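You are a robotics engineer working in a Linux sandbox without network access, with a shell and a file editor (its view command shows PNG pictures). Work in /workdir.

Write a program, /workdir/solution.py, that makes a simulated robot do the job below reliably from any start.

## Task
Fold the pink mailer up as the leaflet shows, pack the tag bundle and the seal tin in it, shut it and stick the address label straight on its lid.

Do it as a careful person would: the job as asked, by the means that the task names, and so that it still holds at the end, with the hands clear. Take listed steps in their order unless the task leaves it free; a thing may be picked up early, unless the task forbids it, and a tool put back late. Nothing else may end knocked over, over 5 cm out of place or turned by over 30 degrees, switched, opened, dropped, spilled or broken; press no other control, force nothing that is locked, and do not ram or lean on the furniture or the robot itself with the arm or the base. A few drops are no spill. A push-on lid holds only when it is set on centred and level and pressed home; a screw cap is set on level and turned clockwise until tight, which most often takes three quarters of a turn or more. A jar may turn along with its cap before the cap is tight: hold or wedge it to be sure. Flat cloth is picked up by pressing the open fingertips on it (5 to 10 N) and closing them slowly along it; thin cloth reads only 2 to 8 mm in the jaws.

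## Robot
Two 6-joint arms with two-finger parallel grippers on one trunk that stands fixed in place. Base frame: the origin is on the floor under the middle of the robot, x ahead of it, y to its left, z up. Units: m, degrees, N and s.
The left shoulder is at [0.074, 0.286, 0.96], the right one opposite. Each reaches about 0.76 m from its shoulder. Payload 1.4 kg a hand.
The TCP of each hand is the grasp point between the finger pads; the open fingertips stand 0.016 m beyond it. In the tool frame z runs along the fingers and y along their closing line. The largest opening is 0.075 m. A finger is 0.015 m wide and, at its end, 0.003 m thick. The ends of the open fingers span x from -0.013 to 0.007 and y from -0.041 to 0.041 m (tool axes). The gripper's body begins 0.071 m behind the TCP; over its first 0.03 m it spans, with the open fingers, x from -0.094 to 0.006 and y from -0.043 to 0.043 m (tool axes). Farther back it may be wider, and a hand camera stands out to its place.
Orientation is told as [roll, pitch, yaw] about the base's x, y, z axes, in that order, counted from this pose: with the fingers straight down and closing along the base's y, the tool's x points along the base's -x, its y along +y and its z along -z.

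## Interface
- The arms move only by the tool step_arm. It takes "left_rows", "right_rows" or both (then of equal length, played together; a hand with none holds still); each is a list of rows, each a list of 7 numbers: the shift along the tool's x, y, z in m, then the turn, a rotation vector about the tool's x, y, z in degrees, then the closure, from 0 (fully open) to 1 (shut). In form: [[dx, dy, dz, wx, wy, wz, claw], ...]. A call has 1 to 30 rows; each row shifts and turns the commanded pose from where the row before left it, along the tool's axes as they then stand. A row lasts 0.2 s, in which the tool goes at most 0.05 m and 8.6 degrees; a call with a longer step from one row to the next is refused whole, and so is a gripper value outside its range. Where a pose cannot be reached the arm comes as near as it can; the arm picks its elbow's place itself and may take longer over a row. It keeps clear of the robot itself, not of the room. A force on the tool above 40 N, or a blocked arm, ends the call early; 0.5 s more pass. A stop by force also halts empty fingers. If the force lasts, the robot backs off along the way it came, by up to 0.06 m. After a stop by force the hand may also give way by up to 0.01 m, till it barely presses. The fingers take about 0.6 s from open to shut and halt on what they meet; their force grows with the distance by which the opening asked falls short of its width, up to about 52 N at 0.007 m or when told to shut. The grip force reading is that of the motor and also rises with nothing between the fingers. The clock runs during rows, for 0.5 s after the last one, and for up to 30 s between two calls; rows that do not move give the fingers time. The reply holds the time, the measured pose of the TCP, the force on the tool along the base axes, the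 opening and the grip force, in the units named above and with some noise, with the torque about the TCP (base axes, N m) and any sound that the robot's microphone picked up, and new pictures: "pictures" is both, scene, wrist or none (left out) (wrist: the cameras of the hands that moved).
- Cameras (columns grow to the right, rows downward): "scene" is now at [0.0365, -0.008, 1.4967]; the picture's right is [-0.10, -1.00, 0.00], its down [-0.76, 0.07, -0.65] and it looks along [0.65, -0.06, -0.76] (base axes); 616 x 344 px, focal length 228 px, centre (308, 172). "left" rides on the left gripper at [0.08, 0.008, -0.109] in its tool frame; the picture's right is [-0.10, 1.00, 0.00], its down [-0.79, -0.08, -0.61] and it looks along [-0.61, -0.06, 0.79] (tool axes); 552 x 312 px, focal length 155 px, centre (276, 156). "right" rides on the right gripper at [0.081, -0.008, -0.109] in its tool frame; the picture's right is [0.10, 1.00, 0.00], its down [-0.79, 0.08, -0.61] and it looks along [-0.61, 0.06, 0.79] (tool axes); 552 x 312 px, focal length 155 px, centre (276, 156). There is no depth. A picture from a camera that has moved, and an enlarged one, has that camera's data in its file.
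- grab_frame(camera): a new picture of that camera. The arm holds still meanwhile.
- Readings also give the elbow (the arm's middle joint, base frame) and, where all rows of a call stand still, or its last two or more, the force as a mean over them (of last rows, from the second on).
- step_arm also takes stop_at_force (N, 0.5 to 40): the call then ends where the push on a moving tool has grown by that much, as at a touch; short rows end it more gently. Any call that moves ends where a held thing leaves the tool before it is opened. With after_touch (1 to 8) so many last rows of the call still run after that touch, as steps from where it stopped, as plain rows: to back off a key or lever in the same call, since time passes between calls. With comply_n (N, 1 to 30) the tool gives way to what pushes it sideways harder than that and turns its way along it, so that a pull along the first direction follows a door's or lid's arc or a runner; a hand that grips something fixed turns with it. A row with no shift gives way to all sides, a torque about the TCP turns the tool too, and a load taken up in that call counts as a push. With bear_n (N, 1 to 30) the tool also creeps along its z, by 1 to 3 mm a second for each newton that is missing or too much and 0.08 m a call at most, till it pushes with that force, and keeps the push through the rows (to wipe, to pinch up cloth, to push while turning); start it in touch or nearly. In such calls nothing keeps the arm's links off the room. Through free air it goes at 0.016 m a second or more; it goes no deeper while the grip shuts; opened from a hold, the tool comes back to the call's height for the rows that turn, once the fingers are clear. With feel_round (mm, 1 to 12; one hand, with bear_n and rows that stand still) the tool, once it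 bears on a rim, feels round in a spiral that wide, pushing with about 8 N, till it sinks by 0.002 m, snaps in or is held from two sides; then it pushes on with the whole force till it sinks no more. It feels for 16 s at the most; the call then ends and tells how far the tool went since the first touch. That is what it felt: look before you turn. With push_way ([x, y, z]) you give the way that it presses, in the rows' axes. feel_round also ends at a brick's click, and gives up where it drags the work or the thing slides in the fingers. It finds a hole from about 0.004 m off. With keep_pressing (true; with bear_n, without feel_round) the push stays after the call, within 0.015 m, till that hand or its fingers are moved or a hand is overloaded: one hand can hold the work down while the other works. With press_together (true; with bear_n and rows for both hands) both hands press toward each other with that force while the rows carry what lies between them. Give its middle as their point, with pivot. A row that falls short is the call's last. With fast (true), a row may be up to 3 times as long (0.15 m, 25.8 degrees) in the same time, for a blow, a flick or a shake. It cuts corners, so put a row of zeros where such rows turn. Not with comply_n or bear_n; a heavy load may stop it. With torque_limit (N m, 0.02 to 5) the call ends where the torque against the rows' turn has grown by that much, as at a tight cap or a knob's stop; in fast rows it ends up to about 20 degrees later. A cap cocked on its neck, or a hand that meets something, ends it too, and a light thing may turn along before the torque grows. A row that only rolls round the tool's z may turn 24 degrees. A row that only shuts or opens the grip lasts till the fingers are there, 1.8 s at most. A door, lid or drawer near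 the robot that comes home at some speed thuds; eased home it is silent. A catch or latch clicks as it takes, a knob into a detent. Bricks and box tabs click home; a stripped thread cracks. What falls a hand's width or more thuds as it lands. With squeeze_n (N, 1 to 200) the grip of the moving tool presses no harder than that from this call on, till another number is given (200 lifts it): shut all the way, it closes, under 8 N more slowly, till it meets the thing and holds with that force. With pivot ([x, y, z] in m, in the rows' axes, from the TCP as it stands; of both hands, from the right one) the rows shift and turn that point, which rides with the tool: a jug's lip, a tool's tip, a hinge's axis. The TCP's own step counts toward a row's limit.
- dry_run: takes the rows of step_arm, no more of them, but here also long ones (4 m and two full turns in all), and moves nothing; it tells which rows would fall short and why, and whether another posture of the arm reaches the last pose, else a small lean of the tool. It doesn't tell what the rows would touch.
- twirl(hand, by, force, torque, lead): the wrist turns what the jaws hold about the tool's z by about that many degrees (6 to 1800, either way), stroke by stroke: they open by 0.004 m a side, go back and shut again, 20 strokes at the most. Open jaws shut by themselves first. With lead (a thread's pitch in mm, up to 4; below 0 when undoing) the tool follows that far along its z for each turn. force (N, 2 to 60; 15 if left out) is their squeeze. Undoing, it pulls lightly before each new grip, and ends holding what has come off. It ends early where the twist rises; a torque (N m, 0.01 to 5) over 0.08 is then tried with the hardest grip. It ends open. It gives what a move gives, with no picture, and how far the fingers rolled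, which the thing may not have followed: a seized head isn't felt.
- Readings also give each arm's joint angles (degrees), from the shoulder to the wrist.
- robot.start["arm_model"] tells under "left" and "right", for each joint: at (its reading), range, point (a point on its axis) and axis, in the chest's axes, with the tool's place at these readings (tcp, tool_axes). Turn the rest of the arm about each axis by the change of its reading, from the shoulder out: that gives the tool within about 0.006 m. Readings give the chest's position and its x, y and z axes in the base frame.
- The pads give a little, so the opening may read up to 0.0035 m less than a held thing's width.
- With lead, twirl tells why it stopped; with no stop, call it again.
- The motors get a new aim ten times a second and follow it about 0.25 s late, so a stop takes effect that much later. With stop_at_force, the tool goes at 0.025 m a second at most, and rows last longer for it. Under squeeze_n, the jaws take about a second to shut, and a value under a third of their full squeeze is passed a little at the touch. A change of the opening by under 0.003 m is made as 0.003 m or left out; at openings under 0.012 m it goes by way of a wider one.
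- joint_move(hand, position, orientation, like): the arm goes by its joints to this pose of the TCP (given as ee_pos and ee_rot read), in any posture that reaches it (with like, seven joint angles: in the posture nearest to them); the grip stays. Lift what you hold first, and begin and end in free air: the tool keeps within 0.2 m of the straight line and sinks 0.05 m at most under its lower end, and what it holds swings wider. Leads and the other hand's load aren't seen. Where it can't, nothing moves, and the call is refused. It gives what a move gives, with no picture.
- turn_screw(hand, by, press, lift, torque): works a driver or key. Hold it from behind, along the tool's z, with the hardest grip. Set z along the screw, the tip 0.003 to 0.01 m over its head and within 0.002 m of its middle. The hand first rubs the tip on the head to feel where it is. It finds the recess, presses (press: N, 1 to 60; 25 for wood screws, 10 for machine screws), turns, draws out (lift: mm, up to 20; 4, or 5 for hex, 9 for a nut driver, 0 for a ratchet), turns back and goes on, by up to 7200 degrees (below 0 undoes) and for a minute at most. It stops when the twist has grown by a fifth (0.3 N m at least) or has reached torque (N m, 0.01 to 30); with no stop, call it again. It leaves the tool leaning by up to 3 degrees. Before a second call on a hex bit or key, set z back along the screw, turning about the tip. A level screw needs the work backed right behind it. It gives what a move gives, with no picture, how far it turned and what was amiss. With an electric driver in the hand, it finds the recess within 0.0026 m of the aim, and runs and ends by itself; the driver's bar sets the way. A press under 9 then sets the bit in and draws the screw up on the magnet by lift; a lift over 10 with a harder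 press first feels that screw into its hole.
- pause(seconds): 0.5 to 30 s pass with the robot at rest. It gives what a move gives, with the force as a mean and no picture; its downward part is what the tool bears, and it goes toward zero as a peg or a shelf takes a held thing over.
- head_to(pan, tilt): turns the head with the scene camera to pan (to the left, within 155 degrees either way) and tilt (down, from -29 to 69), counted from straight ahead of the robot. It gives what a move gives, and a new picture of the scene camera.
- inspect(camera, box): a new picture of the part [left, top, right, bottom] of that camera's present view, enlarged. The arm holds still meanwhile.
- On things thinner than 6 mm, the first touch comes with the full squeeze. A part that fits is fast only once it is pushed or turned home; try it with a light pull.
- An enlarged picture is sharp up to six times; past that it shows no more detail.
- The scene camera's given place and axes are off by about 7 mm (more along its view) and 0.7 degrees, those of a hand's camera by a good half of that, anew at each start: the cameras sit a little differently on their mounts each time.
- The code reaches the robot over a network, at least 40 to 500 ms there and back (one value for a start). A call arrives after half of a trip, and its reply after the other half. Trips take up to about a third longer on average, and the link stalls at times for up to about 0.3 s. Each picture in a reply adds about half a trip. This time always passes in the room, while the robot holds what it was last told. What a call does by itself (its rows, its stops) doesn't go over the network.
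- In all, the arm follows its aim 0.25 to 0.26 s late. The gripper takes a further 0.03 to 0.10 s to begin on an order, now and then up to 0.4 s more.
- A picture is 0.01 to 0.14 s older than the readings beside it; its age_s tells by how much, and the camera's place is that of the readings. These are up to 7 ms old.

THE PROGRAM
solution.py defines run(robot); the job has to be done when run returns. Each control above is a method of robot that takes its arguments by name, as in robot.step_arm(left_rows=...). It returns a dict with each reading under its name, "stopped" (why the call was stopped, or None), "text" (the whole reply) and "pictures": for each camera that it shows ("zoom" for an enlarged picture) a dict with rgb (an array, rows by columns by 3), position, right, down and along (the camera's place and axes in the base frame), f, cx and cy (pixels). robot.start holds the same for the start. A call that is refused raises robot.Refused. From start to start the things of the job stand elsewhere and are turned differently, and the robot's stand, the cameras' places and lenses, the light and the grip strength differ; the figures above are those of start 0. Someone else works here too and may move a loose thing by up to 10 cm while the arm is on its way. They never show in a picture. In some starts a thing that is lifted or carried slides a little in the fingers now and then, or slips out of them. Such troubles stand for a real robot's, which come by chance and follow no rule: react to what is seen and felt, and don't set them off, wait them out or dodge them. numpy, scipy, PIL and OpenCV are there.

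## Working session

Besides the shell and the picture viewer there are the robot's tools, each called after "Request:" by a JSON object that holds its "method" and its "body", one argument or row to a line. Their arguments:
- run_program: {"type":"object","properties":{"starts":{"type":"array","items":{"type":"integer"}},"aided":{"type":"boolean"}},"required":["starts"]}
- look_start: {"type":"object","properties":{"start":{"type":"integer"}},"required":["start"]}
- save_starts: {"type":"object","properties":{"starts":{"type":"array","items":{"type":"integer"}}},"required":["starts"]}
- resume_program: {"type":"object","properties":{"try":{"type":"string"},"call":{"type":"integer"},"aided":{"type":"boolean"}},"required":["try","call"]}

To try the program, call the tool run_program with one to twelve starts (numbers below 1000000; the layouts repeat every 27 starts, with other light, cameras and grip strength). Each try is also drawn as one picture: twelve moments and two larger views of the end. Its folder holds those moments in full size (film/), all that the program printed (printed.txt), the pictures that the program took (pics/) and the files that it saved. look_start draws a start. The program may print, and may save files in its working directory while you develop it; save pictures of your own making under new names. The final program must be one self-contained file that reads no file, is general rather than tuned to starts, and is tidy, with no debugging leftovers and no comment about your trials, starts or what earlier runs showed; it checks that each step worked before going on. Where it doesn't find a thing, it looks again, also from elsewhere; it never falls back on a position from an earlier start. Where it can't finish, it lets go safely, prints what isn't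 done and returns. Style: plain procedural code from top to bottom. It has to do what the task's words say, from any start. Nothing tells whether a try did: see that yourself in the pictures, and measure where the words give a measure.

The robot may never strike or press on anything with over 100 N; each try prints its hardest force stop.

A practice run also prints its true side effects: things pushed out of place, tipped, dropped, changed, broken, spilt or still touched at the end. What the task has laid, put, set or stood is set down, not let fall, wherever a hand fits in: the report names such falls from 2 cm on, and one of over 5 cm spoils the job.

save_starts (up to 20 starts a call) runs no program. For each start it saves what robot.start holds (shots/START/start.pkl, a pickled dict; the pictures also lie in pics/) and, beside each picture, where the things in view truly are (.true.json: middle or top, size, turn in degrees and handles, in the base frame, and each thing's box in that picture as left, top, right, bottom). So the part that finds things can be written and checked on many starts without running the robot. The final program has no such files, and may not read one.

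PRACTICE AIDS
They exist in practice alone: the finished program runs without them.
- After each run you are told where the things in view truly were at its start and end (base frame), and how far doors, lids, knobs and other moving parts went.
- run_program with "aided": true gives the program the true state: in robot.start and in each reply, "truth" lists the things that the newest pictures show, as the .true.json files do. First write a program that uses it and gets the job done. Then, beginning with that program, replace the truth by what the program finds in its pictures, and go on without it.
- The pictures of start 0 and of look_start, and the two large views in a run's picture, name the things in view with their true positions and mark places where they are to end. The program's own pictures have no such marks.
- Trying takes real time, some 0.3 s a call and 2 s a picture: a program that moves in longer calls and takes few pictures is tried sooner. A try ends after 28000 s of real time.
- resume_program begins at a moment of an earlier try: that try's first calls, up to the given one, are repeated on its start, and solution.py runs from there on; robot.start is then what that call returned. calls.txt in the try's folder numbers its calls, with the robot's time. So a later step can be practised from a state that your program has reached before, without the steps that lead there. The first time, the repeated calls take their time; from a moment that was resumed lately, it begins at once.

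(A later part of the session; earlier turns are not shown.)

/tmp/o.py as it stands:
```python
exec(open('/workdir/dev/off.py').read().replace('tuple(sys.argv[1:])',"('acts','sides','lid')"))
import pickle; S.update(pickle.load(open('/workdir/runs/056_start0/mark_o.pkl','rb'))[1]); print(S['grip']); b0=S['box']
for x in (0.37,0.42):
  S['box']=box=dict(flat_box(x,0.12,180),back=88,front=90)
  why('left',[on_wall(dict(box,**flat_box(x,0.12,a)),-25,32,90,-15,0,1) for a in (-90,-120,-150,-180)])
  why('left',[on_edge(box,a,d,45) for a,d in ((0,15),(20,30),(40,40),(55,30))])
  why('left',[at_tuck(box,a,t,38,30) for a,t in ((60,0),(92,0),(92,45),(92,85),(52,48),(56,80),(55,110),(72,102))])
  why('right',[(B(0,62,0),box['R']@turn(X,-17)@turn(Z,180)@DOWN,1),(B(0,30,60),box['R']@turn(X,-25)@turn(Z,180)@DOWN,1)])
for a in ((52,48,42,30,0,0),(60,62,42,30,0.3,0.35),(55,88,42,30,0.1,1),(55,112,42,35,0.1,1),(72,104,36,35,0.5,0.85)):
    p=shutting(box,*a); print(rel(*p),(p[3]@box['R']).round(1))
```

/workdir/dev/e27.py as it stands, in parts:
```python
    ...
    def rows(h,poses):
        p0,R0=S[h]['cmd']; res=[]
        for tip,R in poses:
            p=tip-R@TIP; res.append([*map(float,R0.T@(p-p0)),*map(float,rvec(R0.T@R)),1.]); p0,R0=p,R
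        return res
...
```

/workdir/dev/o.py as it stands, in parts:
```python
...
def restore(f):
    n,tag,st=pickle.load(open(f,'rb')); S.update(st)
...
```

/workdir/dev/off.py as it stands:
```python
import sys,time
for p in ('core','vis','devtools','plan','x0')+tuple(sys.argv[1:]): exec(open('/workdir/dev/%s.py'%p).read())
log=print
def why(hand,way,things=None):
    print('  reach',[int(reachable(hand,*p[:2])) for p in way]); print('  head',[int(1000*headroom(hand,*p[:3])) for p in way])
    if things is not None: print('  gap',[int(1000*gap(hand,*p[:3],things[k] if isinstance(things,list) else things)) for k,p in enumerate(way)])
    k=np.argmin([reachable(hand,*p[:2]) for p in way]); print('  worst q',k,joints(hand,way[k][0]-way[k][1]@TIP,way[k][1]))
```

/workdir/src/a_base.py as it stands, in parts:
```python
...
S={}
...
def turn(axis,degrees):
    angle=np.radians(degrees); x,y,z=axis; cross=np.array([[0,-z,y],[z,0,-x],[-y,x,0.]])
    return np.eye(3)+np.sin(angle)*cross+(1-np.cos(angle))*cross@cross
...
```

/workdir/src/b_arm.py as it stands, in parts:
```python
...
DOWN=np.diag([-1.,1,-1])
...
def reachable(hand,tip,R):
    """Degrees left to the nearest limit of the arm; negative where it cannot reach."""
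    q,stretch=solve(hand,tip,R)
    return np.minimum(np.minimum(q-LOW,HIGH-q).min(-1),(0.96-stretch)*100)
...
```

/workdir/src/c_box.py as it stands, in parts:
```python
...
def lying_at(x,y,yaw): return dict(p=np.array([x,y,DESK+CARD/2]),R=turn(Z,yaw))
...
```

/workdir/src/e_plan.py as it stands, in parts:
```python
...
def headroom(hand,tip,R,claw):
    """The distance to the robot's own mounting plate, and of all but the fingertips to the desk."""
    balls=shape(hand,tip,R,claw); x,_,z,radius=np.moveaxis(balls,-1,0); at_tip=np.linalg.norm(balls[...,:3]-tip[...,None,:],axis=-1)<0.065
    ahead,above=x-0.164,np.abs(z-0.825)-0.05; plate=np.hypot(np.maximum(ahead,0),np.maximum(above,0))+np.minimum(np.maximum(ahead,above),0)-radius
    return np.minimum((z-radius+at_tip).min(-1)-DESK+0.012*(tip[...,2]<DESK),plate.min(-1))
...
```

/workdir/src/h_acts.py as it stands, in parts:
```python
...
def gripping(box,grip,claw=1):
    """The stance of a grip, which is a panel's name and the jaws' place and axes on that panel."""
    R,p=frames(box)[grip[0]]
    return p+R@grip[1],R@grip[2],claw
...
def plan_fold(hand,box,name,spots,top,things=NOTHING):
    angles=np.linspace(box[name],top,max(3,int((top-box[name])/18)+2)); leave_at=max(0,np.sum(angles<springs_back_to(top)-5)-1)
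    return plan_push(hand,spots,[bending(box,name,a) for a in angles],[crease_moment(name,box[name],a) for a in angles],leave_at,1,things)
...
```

```bash
cd /workdir && cat > /tmp/t.py <<'E'
exec(open('/workdir/dev/o.py').read())
restore('/workdir/runs/088_start10/mark_half.pkl')
A=np.arange(20,165,10)
for (x,y,yaw) in ((0.39,0.13,-80),(0.39,0.2,-80),(0.41,0.21,-80),(0.38,0.2,-65),(0.37,0.24,-65)):
  box=dict(S['box'],**lying_at(x,y,yaw),lid=0); print(x,y,yaw); rows=[]
  for slant in range(-60,61,15):
    for bend in (0,15,30,45):
      for flip in (90,-90):
        grip='left wing',np.array([-0.104,0.18,0]),turn(Z,slant)@turn(Y,-90)@turn(Z,flip)@DOWN
        st=[gripping(dict(box,back=a,**{'left wing':bend}),grip) for a in A]; tips,axes,_=map(np.array,zip(*st))
        r=reachable('left',tips,axes); h=headroom('left',tips,axes,1); ok=(r>7)&(h>0.012)
        rows.append((np.argmin(np.r_[ok,False]),ok.sum(),'%4d %3d %4d '%(slant,bend,flip)+''.join('#' if o else 'h' if a>7 else '.' for o,a in zip(ok,r))))
  for r in sorted(rows,reverse=True)[:3]+sorted(rows,key=lambda r:-r[1])[:3]: print('   ',r[2])
E
python3 /tmp/t.py
```

```text
0.39 0.13 -80
     -15  45   90 ########.......
       0  30   90 #######........
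       0  45   90 ######.........
     -30   0  -90 .....########h.
     -30  15  -90 ...########h...
     -15  15   90 ..########.....
0.39 0.2 -80
       0  45   90 #######........
       0  30   90 #######........
      15  45   90 #####..........
     -30  15  -90 ....########...
     -15  30   90 ..########.....
     -45   0  -90 ......#######hh
0.41 0.21 -80
       0  45   90 #######........
       0  30   90 #######........
      15  45   90 #####..........
     -15  30   90 ..########.....
     -15  45   90 .########......
     -60   0  -90 ......#######..
0.38 0.2 -65
     -15  30   90 ########.......
     -15  45   90 #######........
       0  45   90 ######.........
     -30  15  -90 ..########.....
     -15  30   90 ########.......
     -45  15  -90 ...#######.....
0.37 0.24 -65
     -15  30   90 ########.......
     -15  45   90 #######........
       0  30   90 #######........
     -15  30   90 ########.......
     -30  30   90 ..#######......
     -30  45   90 .#######.......
```

```bash
cd /workdir && cat > /tmp/t.py <<'E'
exec(open('/workdir/dev/o.py').read())
restore('/workdir/runs/088_start2/mark_over.pkl')
spots=[('back',-70,102),('lid',-60,135),('lid',-68,150),('lid',-68,170),('lid',-68,195),('lid',-68,215),('tuck',-60,232)]
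print(spots)
for (x,y,yaw) in ((0.405,0.13,-80),(0.385,0.13,-80),(0.39,0.2,-80),(0.385,0.13,-65),(0.38,0.2,-65),(0.37,0.2,-50)):
  for back in (28,45,55):
    box=dict(S['box'],**lying_at(x,y,yaw),lid=0,back=back); box['left wing']=0
    out=[]
    for sp in spots:
        try: c,p=plan_fold('left',box,'back',[sp],160); out.append('%5.1f'%c)
        except RuntimeError: out.append('   - ')
    print(x,y,yaw,back,' '.join(out))
E
python3 /tmp/t.py
```

```text
[('back', -70, 102), ('lid', -60, 135), ('lid', -68, 150), ('lid', -68, 170), ('lid', -68, 195), ('lid', -68, 215), ('tuck', -60, 232)]
0.405 0.13 -80 28  18.4  23.7  17.0  13.2   9.9   3.9   1.2
0.405 0.13 -80 45   3.9   7.0   4.7   4.1   2.6   1.1   0.8
0.405 0.13 -80 55   2.3   3.2   2.5   2.8   1.7   0.8   0.7
0.385 0.13 -80 28  18.3  23.3  16.6  11.8   6.3   1.9   0.9
0.385 0.13 -80 45   3.9   6.4   3.0   3.7   2.3   0.8   0.7
0.385 0.13 -80 55   2.3   3.2   1.9   1.5   1.2   0.8   0.7
0.39 0.2 -80 28  27.5  25.8  19.4  17.2   9.8   3.9   1.2
0.39 0.2 -80 45   4.7  10.0   6.0   5.7   3.6   1.3   0.8
0.39 0.2 -80 55   2.6   6.9   3.9   2.9   2.1   0.9   0.7
0.385 0.13 -65 28  15.3  13.1  10.5   6.0   1.6   0.7   0.6
0.385 0.13 -65 45   3.3   3.9   2.3   1.3   0.7   0.6   0.5
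0.385 0.13 -65 55   1.8   2.2   0.9   0.6   0.5   0.6   0.5
0.38 0.2 -65 28  15.2  20.6  12.3   8.2   3.1   1.0   0.7
0.38 0.2 -65 45   3.1   4.9   3.4   1.5   1.4   0.6   0.6
0.38 0.2 -65 55   1.8   3.2   1.6   0.9   0.9   0.5   0.5
0.37 0.2 -50 28  15.5  11.5   8.2   3.8   1.4   0.6   0.5
0.37 0.2 -50 45   3.0   2.5   1.2   0.8   0.5   0.5   0.4
0.37 0.2 -50 55   2.1   1.6   0.8   0.5   0.4   0.5   0.4
```

```bash
cd /workdir; ls src dev; wc src/*; cat src/a_base.py src/b_arm.py src/c_box.py
```

```text
dev:
acts.py
acts_old.py
acts_old2.py
b.py
bench.py
build.py
cal1.py
cal2.py
cal3.py
core.py
devtools.py
e1.py
e10.py
e11.py
e12.py
e13.py
e14.py
e15.py
e16.py
e17.py
e18.py
e19.py
e2.py
e20.py
e21.py
e22.py
e23.py
e24.py
e25.py
e26.py
e27.py
e28.py
e29.py
e3.py
e30.py
e31.py
e32.py
e33.py
e34.py
e35.py
e36.py
e37.py
e38.py
e39.py
e4.py
e40.py
e41.py
e42.py
e43.py
e44.py
e45.py
e46.py
e47.py
e48.py
e5.py
e6.py
e7.py
e8.py
e9.py
ears.py
ed.py
hooks.py
lab0.py
lib0.py
lid.py
mont.py
o.py
off.py
plan.py
plan_old.py
s.sh
sides.py
topdown.py
v.sh
vis.py
vis0.py
x0.py

src:
a_base.py
b_arm.py
c_box.py
d_see.py
e_plan.py
f_cal.py
g_room.py
h_acts.py
i_fold.py
j_pack.py
k_shut.py
l_label.py
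m_run.py
    37    202   1852 src/a_base.py
   136    579   9113 src/b_arm.py
    82    286   4744 src/c_box.py
   118    531   9726 src/d_see.py
    84    388   6232 src/e_plan.py
    53    210   4140 src/f_cal.py
   108    524   9287 src/g_room.py
   180    862  13555 src/h_acts.py
   284   1484  23827 src/i_fold.py
   109    559   8754 src/j_pack.py
    64    355   5451 src/k_shut.py
    78    500   7186 src/l_label.py
     8     45    426 src/m_run.py
  1341   6525 104293 total
"""Fold the pink mailer, pack it, shut it and label it.

The mailer is modelled as hinged panels. After every step the model is fitted
to a picture of the head camera, and the step is repeated if it did not work.

Lengths are in m and angles in degrees. Places on the mailer are in mm, in the
axes of the flat blank: x to its right, y from the front wall to the lid.
A stance is (fingertip, tool axes, closure) and may add the force to push with.
"""
import re
import cv2
import numpy as np
from scipy.ndimage import distance_transform_edt,map_coordinates
from scipy.optimize import least_squares
from scipy.spatial.distance import cdist
from scipy.spatial.transform import Rotation
X,Y,Z=np.eye(3)
DESK=0.750
# All that is known of the robot, the mailer and the room.
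S={}
#= Geometry
def turn(axis,degrees):
    angle=np.radians(degrees); x,y,z=axis; cross=np.array([[0,-z,y],[z,0,-x],[-y,x,0.]])
    return np.eye(3)+np.sin(angle)*cross+(1-np.cos(angle))*cross@cross
def rotation(vector): return Rotation.from_rotvec(np.radians(vector)).as_matrix()
def rotation_vector(R): return Rotation.from_matrix(R).as_rotvec(degrees=True)
def heading(R): return np.degrees(np.arctan2(R[1,0],R[0,0]))
def wrapped(angle,period=360): return (angle+period/2)%period-period/2
def unit(vector): return np.asarray(vector,float)/np.linalg.norm(vector)
def ramp(value,low,high): return np.clip((value-low)/(high-low),0,1)
def between(a,b,share):
    """The pose that lies this share of the way from pose a to pose b."""
    return a[0]+share*(b[0]-a[0]),a[1]@rotation(share*rotation_vector(a[1].T@b[1]))
def sample(image,uv): return map_coordinates(image,[uv[...,1],uv[...,0]],order=1,cval=0.)
def thick(points,radius=0.):
    """Points as balls: rows of x, y, z and radius."""
    return np.concatenate([points,np.broadcast_to(radius,points.shape[:-1])[...,None]],-1)
#= The arms
HANDS=('left','right')
OTHER={'left':'right','right':'left'}
SIDE={'left':1,'right':-1}
DOWN=np.diag([-1.,1,-1])
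AHEAD=np.array([[0.,0,1],[0,1,0],[-1,0,0]])
TIP=np.array([0,0,0.016])
WRIST_TO_TCP=np.array([0.0441,0,0.1663])
LOW=np.array([-140,-85,-86,-87,-87,-117.])
HIGH=np.array([140,115,83,87,87,117.])
# How far friction keeps each joint behind its aim, and its stiffness in N m a degree.
FRICTION=np.array([0.22,0.6,0.42,0.28,0.42,0.42])
STIFFNESS=np.radians([80,80,80,10,10,10.])
# An arm's flaws: six joint offsets, three sags, the first joint's play, the camera's mount.
USUAL_FLAWS=np.r_[np.zeros(6),0.15,0.4,0,-0.2,np.zeros(6)]
FLAW_SPREAD=np.r_[0.8,1.5,1.5,2,2,2.5,0.15,0.3,0.4,0.06,[0.003]*3,[0.35]*3]
def shoulder(hand): return np.array([0.06,0.3*SIDE[hand],0.96])
def links(hand,q):
    """Elbow, wrist, the wrist's last joint and the tool axes at these joint angles."""
    upper,fore,pitch=np.radians(np.cumsum(q[1:4])); swing=turn(Z,q[0])
    elbow=np.array([0.02+0.264*np.sin(upper),0,0.264*np.cos(upper)])
    wrist=elbow+[0.245*np.cos(fore)+0.06*np.sin(fore),0,0.06*np.cos(fore)-0.245*np.sin(fore)]
    centre=wrist+[0.074*np.cos(pitch),0,-0.074*np.sin(pitch)]
    R=swing@turn(Y,np.degrees(pitch))@turn(Z,q[4])@turn(X,q[5])@AHEAD
    return *(shoulder(hand)+swing@point for point in (elbow,wrist,centre)),R
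def tip_pose(hand,q):
    *_,centre,R=links(hand,q)
    return centre+R@(WRIST_TO_TCP+TIP),R
def solve(hand,tip,R):
    """Joint angles for one or many poses, and how far the elbow is stretched (1 is straight)."""
    d=tip-R@(WRIST_TO_TCP+TIP)-shoulder(hand); swing=np.arctan2(d[...,1],d[...,0]); c,s=np.cos(swing)[...,None],np.sin(swing)[...,None]
    out,across=c*R[...,0,:]+s*R[...,1,:],c*R[...,1,:]-s*R[...,0,:]
    pitch=(np.arctan2(-R[...,2,2],out[...,2])+1.6)%(2*np.pi)-1.6; yaw=np.arcsin(np.clip(across[...,2],-1,1)); roll=np.arctan2(across[...,0],across[...,1])
    far=np.hypot(d[...,0],d[...,1])-0.02-0.074*np.cos(pitch); high=d[...,2]+0.074*np.sin(pitch); fore=np.hypot(0.245,0.06)
    stretch=(far**2+high**2-0.264**2-fore**2)/(2*0.264*fore); bend=np.arccos(np.clip(stretch,-1,1))
    upper=np.arctan2(far,high)-np.arctan2(fore*np.sin(bend),0.264+fore*np.cos(bend)); elbow=bend-np.arctan2(0.245,0.06)
    return np.degrees(np.stack([swing,upper,elbow,pitch-upper-elbow,yaw,roll],-1)),stretch
def joints(hand,tip,R): return solve(hand,tip,R)[0]
def reachable(hand,tip,R):
    """Degrees left to the nearest limit of the arm; negative where it cannot reach."""
    q,stretch=solve(hand,tip,R)
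    return np.minimum(np.minimum(q-LOW,HIGH-q).min(-1),(0.96-stretch)*100)
def jacobian(hand,q):
    """The fingertip's shift for each radian of each joint."""
    return np.array([tip_pose(hand,q+step)[0]-tip_pose(hand,q)[0] for step in 0.01*np.eye(6)]).T/np.radians(0.01)
def true_joints(hand,q,flaws,sense):
    """Where the joints truly are when they read q, after moving in this sense."""
    elbow,wrist,centre,R=links(hand,q); swing=turn(Z,q[0]); body=centre+0.065*R[:,2]
    at_wrist=9.81*(0.8*centre+0.7*body-1.5*wrist)@swing[:,0]; at_elbow=at_wrist+9.81*2*(wrist-elbow)@swing[:,0]
    at_yaw=-6.9*(body-centre)@np.cross(Z,swing@turn(Y,q[1:4].sum())@Z)
    return q+flaws[:6]+[flaws[9]*sense[0],0,*flaws[6:9]*[at_elbow,at_wrist,at_yaw],0]
def reading(hand):
    R=Rotation.from_euler('xyz',S['reply'][hand+'_ee_rot'],degrees=True).as_matrix()@DOWN
    return S['reply'][hand+'_ee_pos']+R@TIP,R
def where(hand):
    arm=S[hand]
    return tip_pose(hand,true_joints(hand,joints(hand,*reading(hand)),arm['flaws'],arm['sense']))
def wanted(hand,tip,R):
    """The joint readings at which the fingertip truly has this pose."""
    arm=S[hand]; q=target=joints(hand,tip,R)
    for _ in range(2): q=q+target-true_joints(hand,q,arm['flaws'],arm['sense'])
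    return q
def take_stock(hand):
    """Plan on from where the hand is."""
    S[hand].update(told=reading(hand),q=joints(hand,*reading(hand)),goal=where(hand),push=np.zeros(3))
def begin(robot):
    S.update(robot=robot,reply=robot.start,heard='',locked=set(),packed=set(),goods={},room=NOTHING)
    for hand in HANDS:
        S[hand]=dict(claw=0.,sense=np.zeros(6),bias=np.zeros(6),flaws=USUAL_FLAWS,grip=None,load=None); take_stock(hand)
def aim(hand,q,claw):
    """The command that brings the soft joints to q, against friction and the wanted push."""
    arm=S[hand]
    if arm['push'].any():
        J=jacobian(hand,q); give=arm['push']@J/STIFFNESS; q=q+give*min(1,0.045/np.linalg.norm(J@np.radians(give)))
    arm.update(sense=np.clip(arm['sense']+(q-arm['q'])/0.25,-1,1),q=q,claw=claw)
    return *tip_pose(hand,np.clip(q+arm['bias']+FRICTION*arm['sense'],LOW-0.8,HIGH+0.8)),claw
def row(a,b,claw):
    shift=(b[0]-b[1]@TIP-a[0]+a[1]@TIP)@a[1]
    return [*map(float,shift),*map(float,rotation_vector(a[1].T@b[1])),float(claw)]
def row_count(a,b):
    whole=row(a,b,0)
    return 1+int(max(np.linalg.norm(whole[:3])/0.046,np.linalg.norm(whole[3:6])/8.5))
def play(aims,hold=0,**options):
    """Send the hands' aims in calls of up to 30 rows, and rest on the last for hold rows."""
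    total=max(map(len,aims.values()))+hold; done=0; spare=8
    while done<total:
        rows={hand:[] for hand in aims}; owners=[]
        for k in range(done,total):
            goals={hand:line[min(k,len(line)-1)] for hand,line in aims.items()}; count=max(row_count(S[hand]['told'],goal) for hand,goal in goals.items())
            if owners and len(owners)+count>30: break
            for hand,goal in goals.items():
                poses=[between(S[hand]['told'],goal,share) for share in np.linspace(0,1,count+1)]
                rows[hand]+=[row(a,b,goal[2]) for a,b in zip(poses,poses[1:])]; S[hand]['told']=goal[:2]
            owners+=[k]*count
        try: reply=S['reply']=S['robot'].step_arm(**{hand+'_rows':rows[hand] for hand in rows},**options); done=owners[-1]+1
        except S['robot'].Refused as refusal: reply=dict(text='',stopped=str(refusal))
        S['heard']+=' '.join(re.findall('heard: .*',reply['text']))
        short=re.search(r'row (\d+): [^;]*; short by ([\d.]+) m and ([\d.]+) deg',reply['text']); slipped=re.search(r'row (\d+).*left the tool',str(reply['stopped']))
        if slipped or (short and not reply['stopped'] and float(short[2])<0.012 and float(short[3])<8 and spare):
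            # Card that slides off a finger, or a near miss, ends the call and resets both hands' aims.
            log_if(short,'SHORT',short and short[0])
            for hand in HANDS: aims.setdefault(hand,[(*S[hand]['told'],S[hand]['claw'])]); S[hand]['told']=reading(hand)
            done=owners[min(int((slipped or short)[1]),len(owners))-1]+(not slipped); spare-=not slipped
        elif reply['stopped'] or 'out of reach' in reply['text']:
            log('STOP',[line for line in reply['text'].split('\n') if 'reach' in line])
            for hand in HANDS: take_stock(hand)
            raise RuntimeError('the arms were stopped: %s'%(reply['stopped'] or 'out of reach'))
def move(ways,step=0.025,swing=6,hold=0,by_joints=False,**options):
    """Take each hand through a stance or a list of them; None keeps a part as it is."""
    ways={hand:way if isinstance(way,list) else [way] for hand,way in ways.items()}; aims={hand:[] for hand in ways}
    for k in range(max(map(len,ways.values()))):
        legs={}
        for hand,way in ways.items():
            arm=S[hand]; stance=way[min(k,len(way)-1)]; tip,R,claw=(old if new is None else new for old,new in zip((*arm['goal'],arm['claw']),stance))
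            legs[hand]=(arm['goal'],(tip,R),claw,stance[3] if len(stance)>3 else np.zeros(3))
            log_if(reachable(hand,tip,R)<0 or headroom(hand,tip,R,claw)<0.002,'!! reach',hand,tip,reachable(hand,tip,R),headroom(hand,tip,R,claw))
        count=int(np.ceil(max(max(np.linalg.norm(b[0]-a[0])/step,np.linalg.norm(rotation_vector(a[1].T@b[1]))/swing,1) for a,b,*_ in legs.values())))
        for hand,(a,b,claw,push) in legs.items():
            arm=S[hand]; first,last,old_push=arm['q'],wanted(hand,*b),arm['push']; parts=max(count,int(np.abs(last-first).max()/swing)*by_joints)
            for share in np.arange(1,parts+1)/parts:
                arm['push']=old_push+share*(push-old_push)
                aims[hand].append(aim(hand,first+share*(last-first) if by_joints else wanted(hand,*between(a,b,share)),claw))
            arm['goal']=b
    play(aims,hold,**options)
def settle(hand,tries=1):
    """In free air, take out what the joints still fall short."""
    arm=S[hand]
    for _ in range(tries):
        if np.linalg.norm(where(hand)[0]-arm['goal'][0])<0.001: break
        q=wanted(hand,*arm['goal']); error=q-joints(hand,*reading(hand)); clear=np.abs(error)>0.12
        arm['bias']=np.clip(arm['bias']+np.where(clear&(error*arm['sense']<0),0.6,1)*error,-3,3); arm['q']=q-2*error*clear
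        play({hand:[aim(hand,q,arm['claw'])]})
def lag(hand): return S[hand]['goal'][0]-where(hand)[0]
def opening(hand): return S['reply'][hand+'_finger_gap']
def closure(width): return float(np.clip(1-width/0.075,0,1))
def wait(seconds): S['reply']=S['robot'].pause(seconds=seconds)
#= The mailer
CARD=0.0015
def mirrored(half): return half+[(-x,y) for x,y in half[::-1]]
def panel(parent,hinge,axis,outline):
    return dict(parent=parent,hinge=np.array([*hinge,0])/1000,axis=np.array([*axis,0.]),outline=np.c_[outline,np.zeros(len(outline))]/1000)
def blank():
    """The mailer's panels, each with the panel and the crease that it hangs on."""
    front=[(83.5,-56),(83.5,-113.3),(11.2,-113.3),(8.6,-107.2),(4.2,-103.9)]
    tuck=[(73.3,223.4),(73.3,255),(71.6,263),(66.8,270.6),(60,275.5),(51.5,277.3)]
    ear=np.array([(83.5,58.5),(135.3,58.5),(135.3,96.3),(110.5,110.7),(83.5,112.2)])
    outer=np.array([(85.8,-56.8),(143.8,-56.8),(143.8,56.8),(85.8,56.8)])
    rim=np.array([(143.8,-54),(148.6,-53.5),(148.6,53.5),(143.8,54)])
    inner=np.array([(148.6,-53.5),(205.3,-50.7),(205.3,50.7),(148.6,53.5)])
    wing=np.array([(78,115),(93,121.3),(102.5,128.5),(113,140.5),(127.4,163),(127.4,202),(78,219.8)])
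    panels={'base':panel(None,(0,0),(1,0),mirrored([(85.8,-56),(85.8,56)]))}
    panels['front']=panel('base',(0,-56),(-1,0),mirrored(front))
    panels['back']=panel('base',(0,56),(1,0),mirrored([(83.5,56),(83.5,113.8)]))
    panels['lid']=panel('back',(0,113.8),(1,0),mirrored([(78,113.8),(78,223.4)]))
    panels['tuck']=panel('lid',(0,223.4),(1,0),mirrored(tuck))
    for side,s in (('right',1),('left',-1)):
        panels[side+' front ear']=panel('front',(s*83.5,0),(0,-s),ear*[s,-1])
        panels[side+' back ear']=panel('back',(s*83.5,0),(0,-s),ear*[s,1])
        panels[side+' wall']=panel('base',(s*85.8,0),(0,-s),outer*[s,1])
        panels[side+' rim']=panel(side+' wall',(s*143.8,0),(0,-s),rim*[s,1])
        panels[side+' lining']=panel(side+' rim',(s*148.6,0),(0,-s),inner*[s,1])
        panels[side+' wing']=panel('lid',(s*78,0),(0,-s),wing*[s,1])
    return panels
PANELS=blank()
NAMES=list(PANELS)
CREASES=NAMES[1:]
def layout():
    """Which panel lies at each square millimetre of the flat blank, or -1."""
    index=np.full((600,600),-1,'i2')
    for k,P in enumerate(PANELS.values()): cv2.fillPoly(index,[np.round(P['outline'][:,:2]*1000+300).astype('i4')],k)
    return index
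LAYOUT=layout()
def panel_at(points):
    cell=np.clip(points[...,:2]*1000+300.5,0,599).astype(int)
    return LAYOUT[cell[...,1],cell[...,0]]
def borders(step):
    """Points along all panels' borders: panel, place, outward direction, panel beyond."""
    rows=[]
    for k,P in enumerate(PANELS.values()):
        corners=P['outline']; following=np.roll(corners,-1,0); sense=np.sign(np.cross(corners,following)[:,2].sum())
        for a,b in zip(corners,following):
            count=round(np.linalg.norm(b-a)/step); outward=sense*np.cross(unit(b-a),Z)
            rows+=[(k,*(a+(b-a)*(j+0.5)/count),*outward) for j in range(count)]
    rows=np.array(rows); owner,points,outward=rows[:,0].astype(int),rows[:,1:4],rows[:,4:]; beyond=panel_at(points+0.0012*outward)
    return owner,points,outward,np.where(beyond==owner,-1,beyond)
OWNER,BORDER,OUTWARD,BEYOND=borders(0.006)
def panel_points(k):
    grid=np.array([(x,y,0) for x in np.arange(-0.2,0.21,0.016) for y in np.arange(-0.104,0.28,0.016)])
    return np.r_[PANELS[NAMES[k]]['outline'],BORDER[OWNER==k][::2],grid[panel_at(grid)==k]]
POINTS={name:panel_points(k) for k,name in enumerate(NAMES)}
def lying_at(x,y,yaw): return dict(p=np.array([x,y,DESK+CARD/2]),R=turn(Z,yaw))
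def frames(box):
    """Each panel's rotation and shift from the flat blank to where it is in this state."""
    placed={'base':(box['R'],box['p'])}
    for name in CREASES:
        P=PANELS[name]; R,p=placed[P['parent']]; fold=turn(P['axis'],box[name])
        placed[name]=(R@fold,p+R@(P['hinge']-fold@P['hinge']))
    return placed
def spot(box,name,x,y,z=0):
    R,p=frames(box)[name]
    return R@np.array([x,y,z])/1000+p
def card(box,names=NAMES):
    placed=frames(box)
    return thick(np.concatenate([np.zeros((0,3))]+[POINTS[n]@placed[n][0].T+placed[n][1] for n in names]),CARD/2)
def branch(name):
    """A panel and all that hang on it."""
    return [name]+[m for n in CREASES if PANELS[n]['parent']==name for m in branch(n)]
def side_parts(hand): return [hand+part for part in (' wall',' rim',' lining',' front ear',' back ear')]
def all_but(*names): return [n for n in NAMES if n not in names]
def raised(points): return points[points[:,2]>DESK+0.004]
def tipped(box,tilt,about=0.056,**angles):
    """The mailer with its front lifted by tilt, about the line y = about of its base."""
    R=box['R']@turn(X,-tilt)
    return dict(box,R=R,p=box['p']+(box['R']-R)@[0,about,0],**angles)
def tilt_of(box): return -np.degrees(np.arcsin(box['R'][2,1]))
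def level(box):
    flat=tipped(box,-tilt_of(box))
    return dict(flat,**lying_at(*flat['p'][:2],heading(box['R'])))
```

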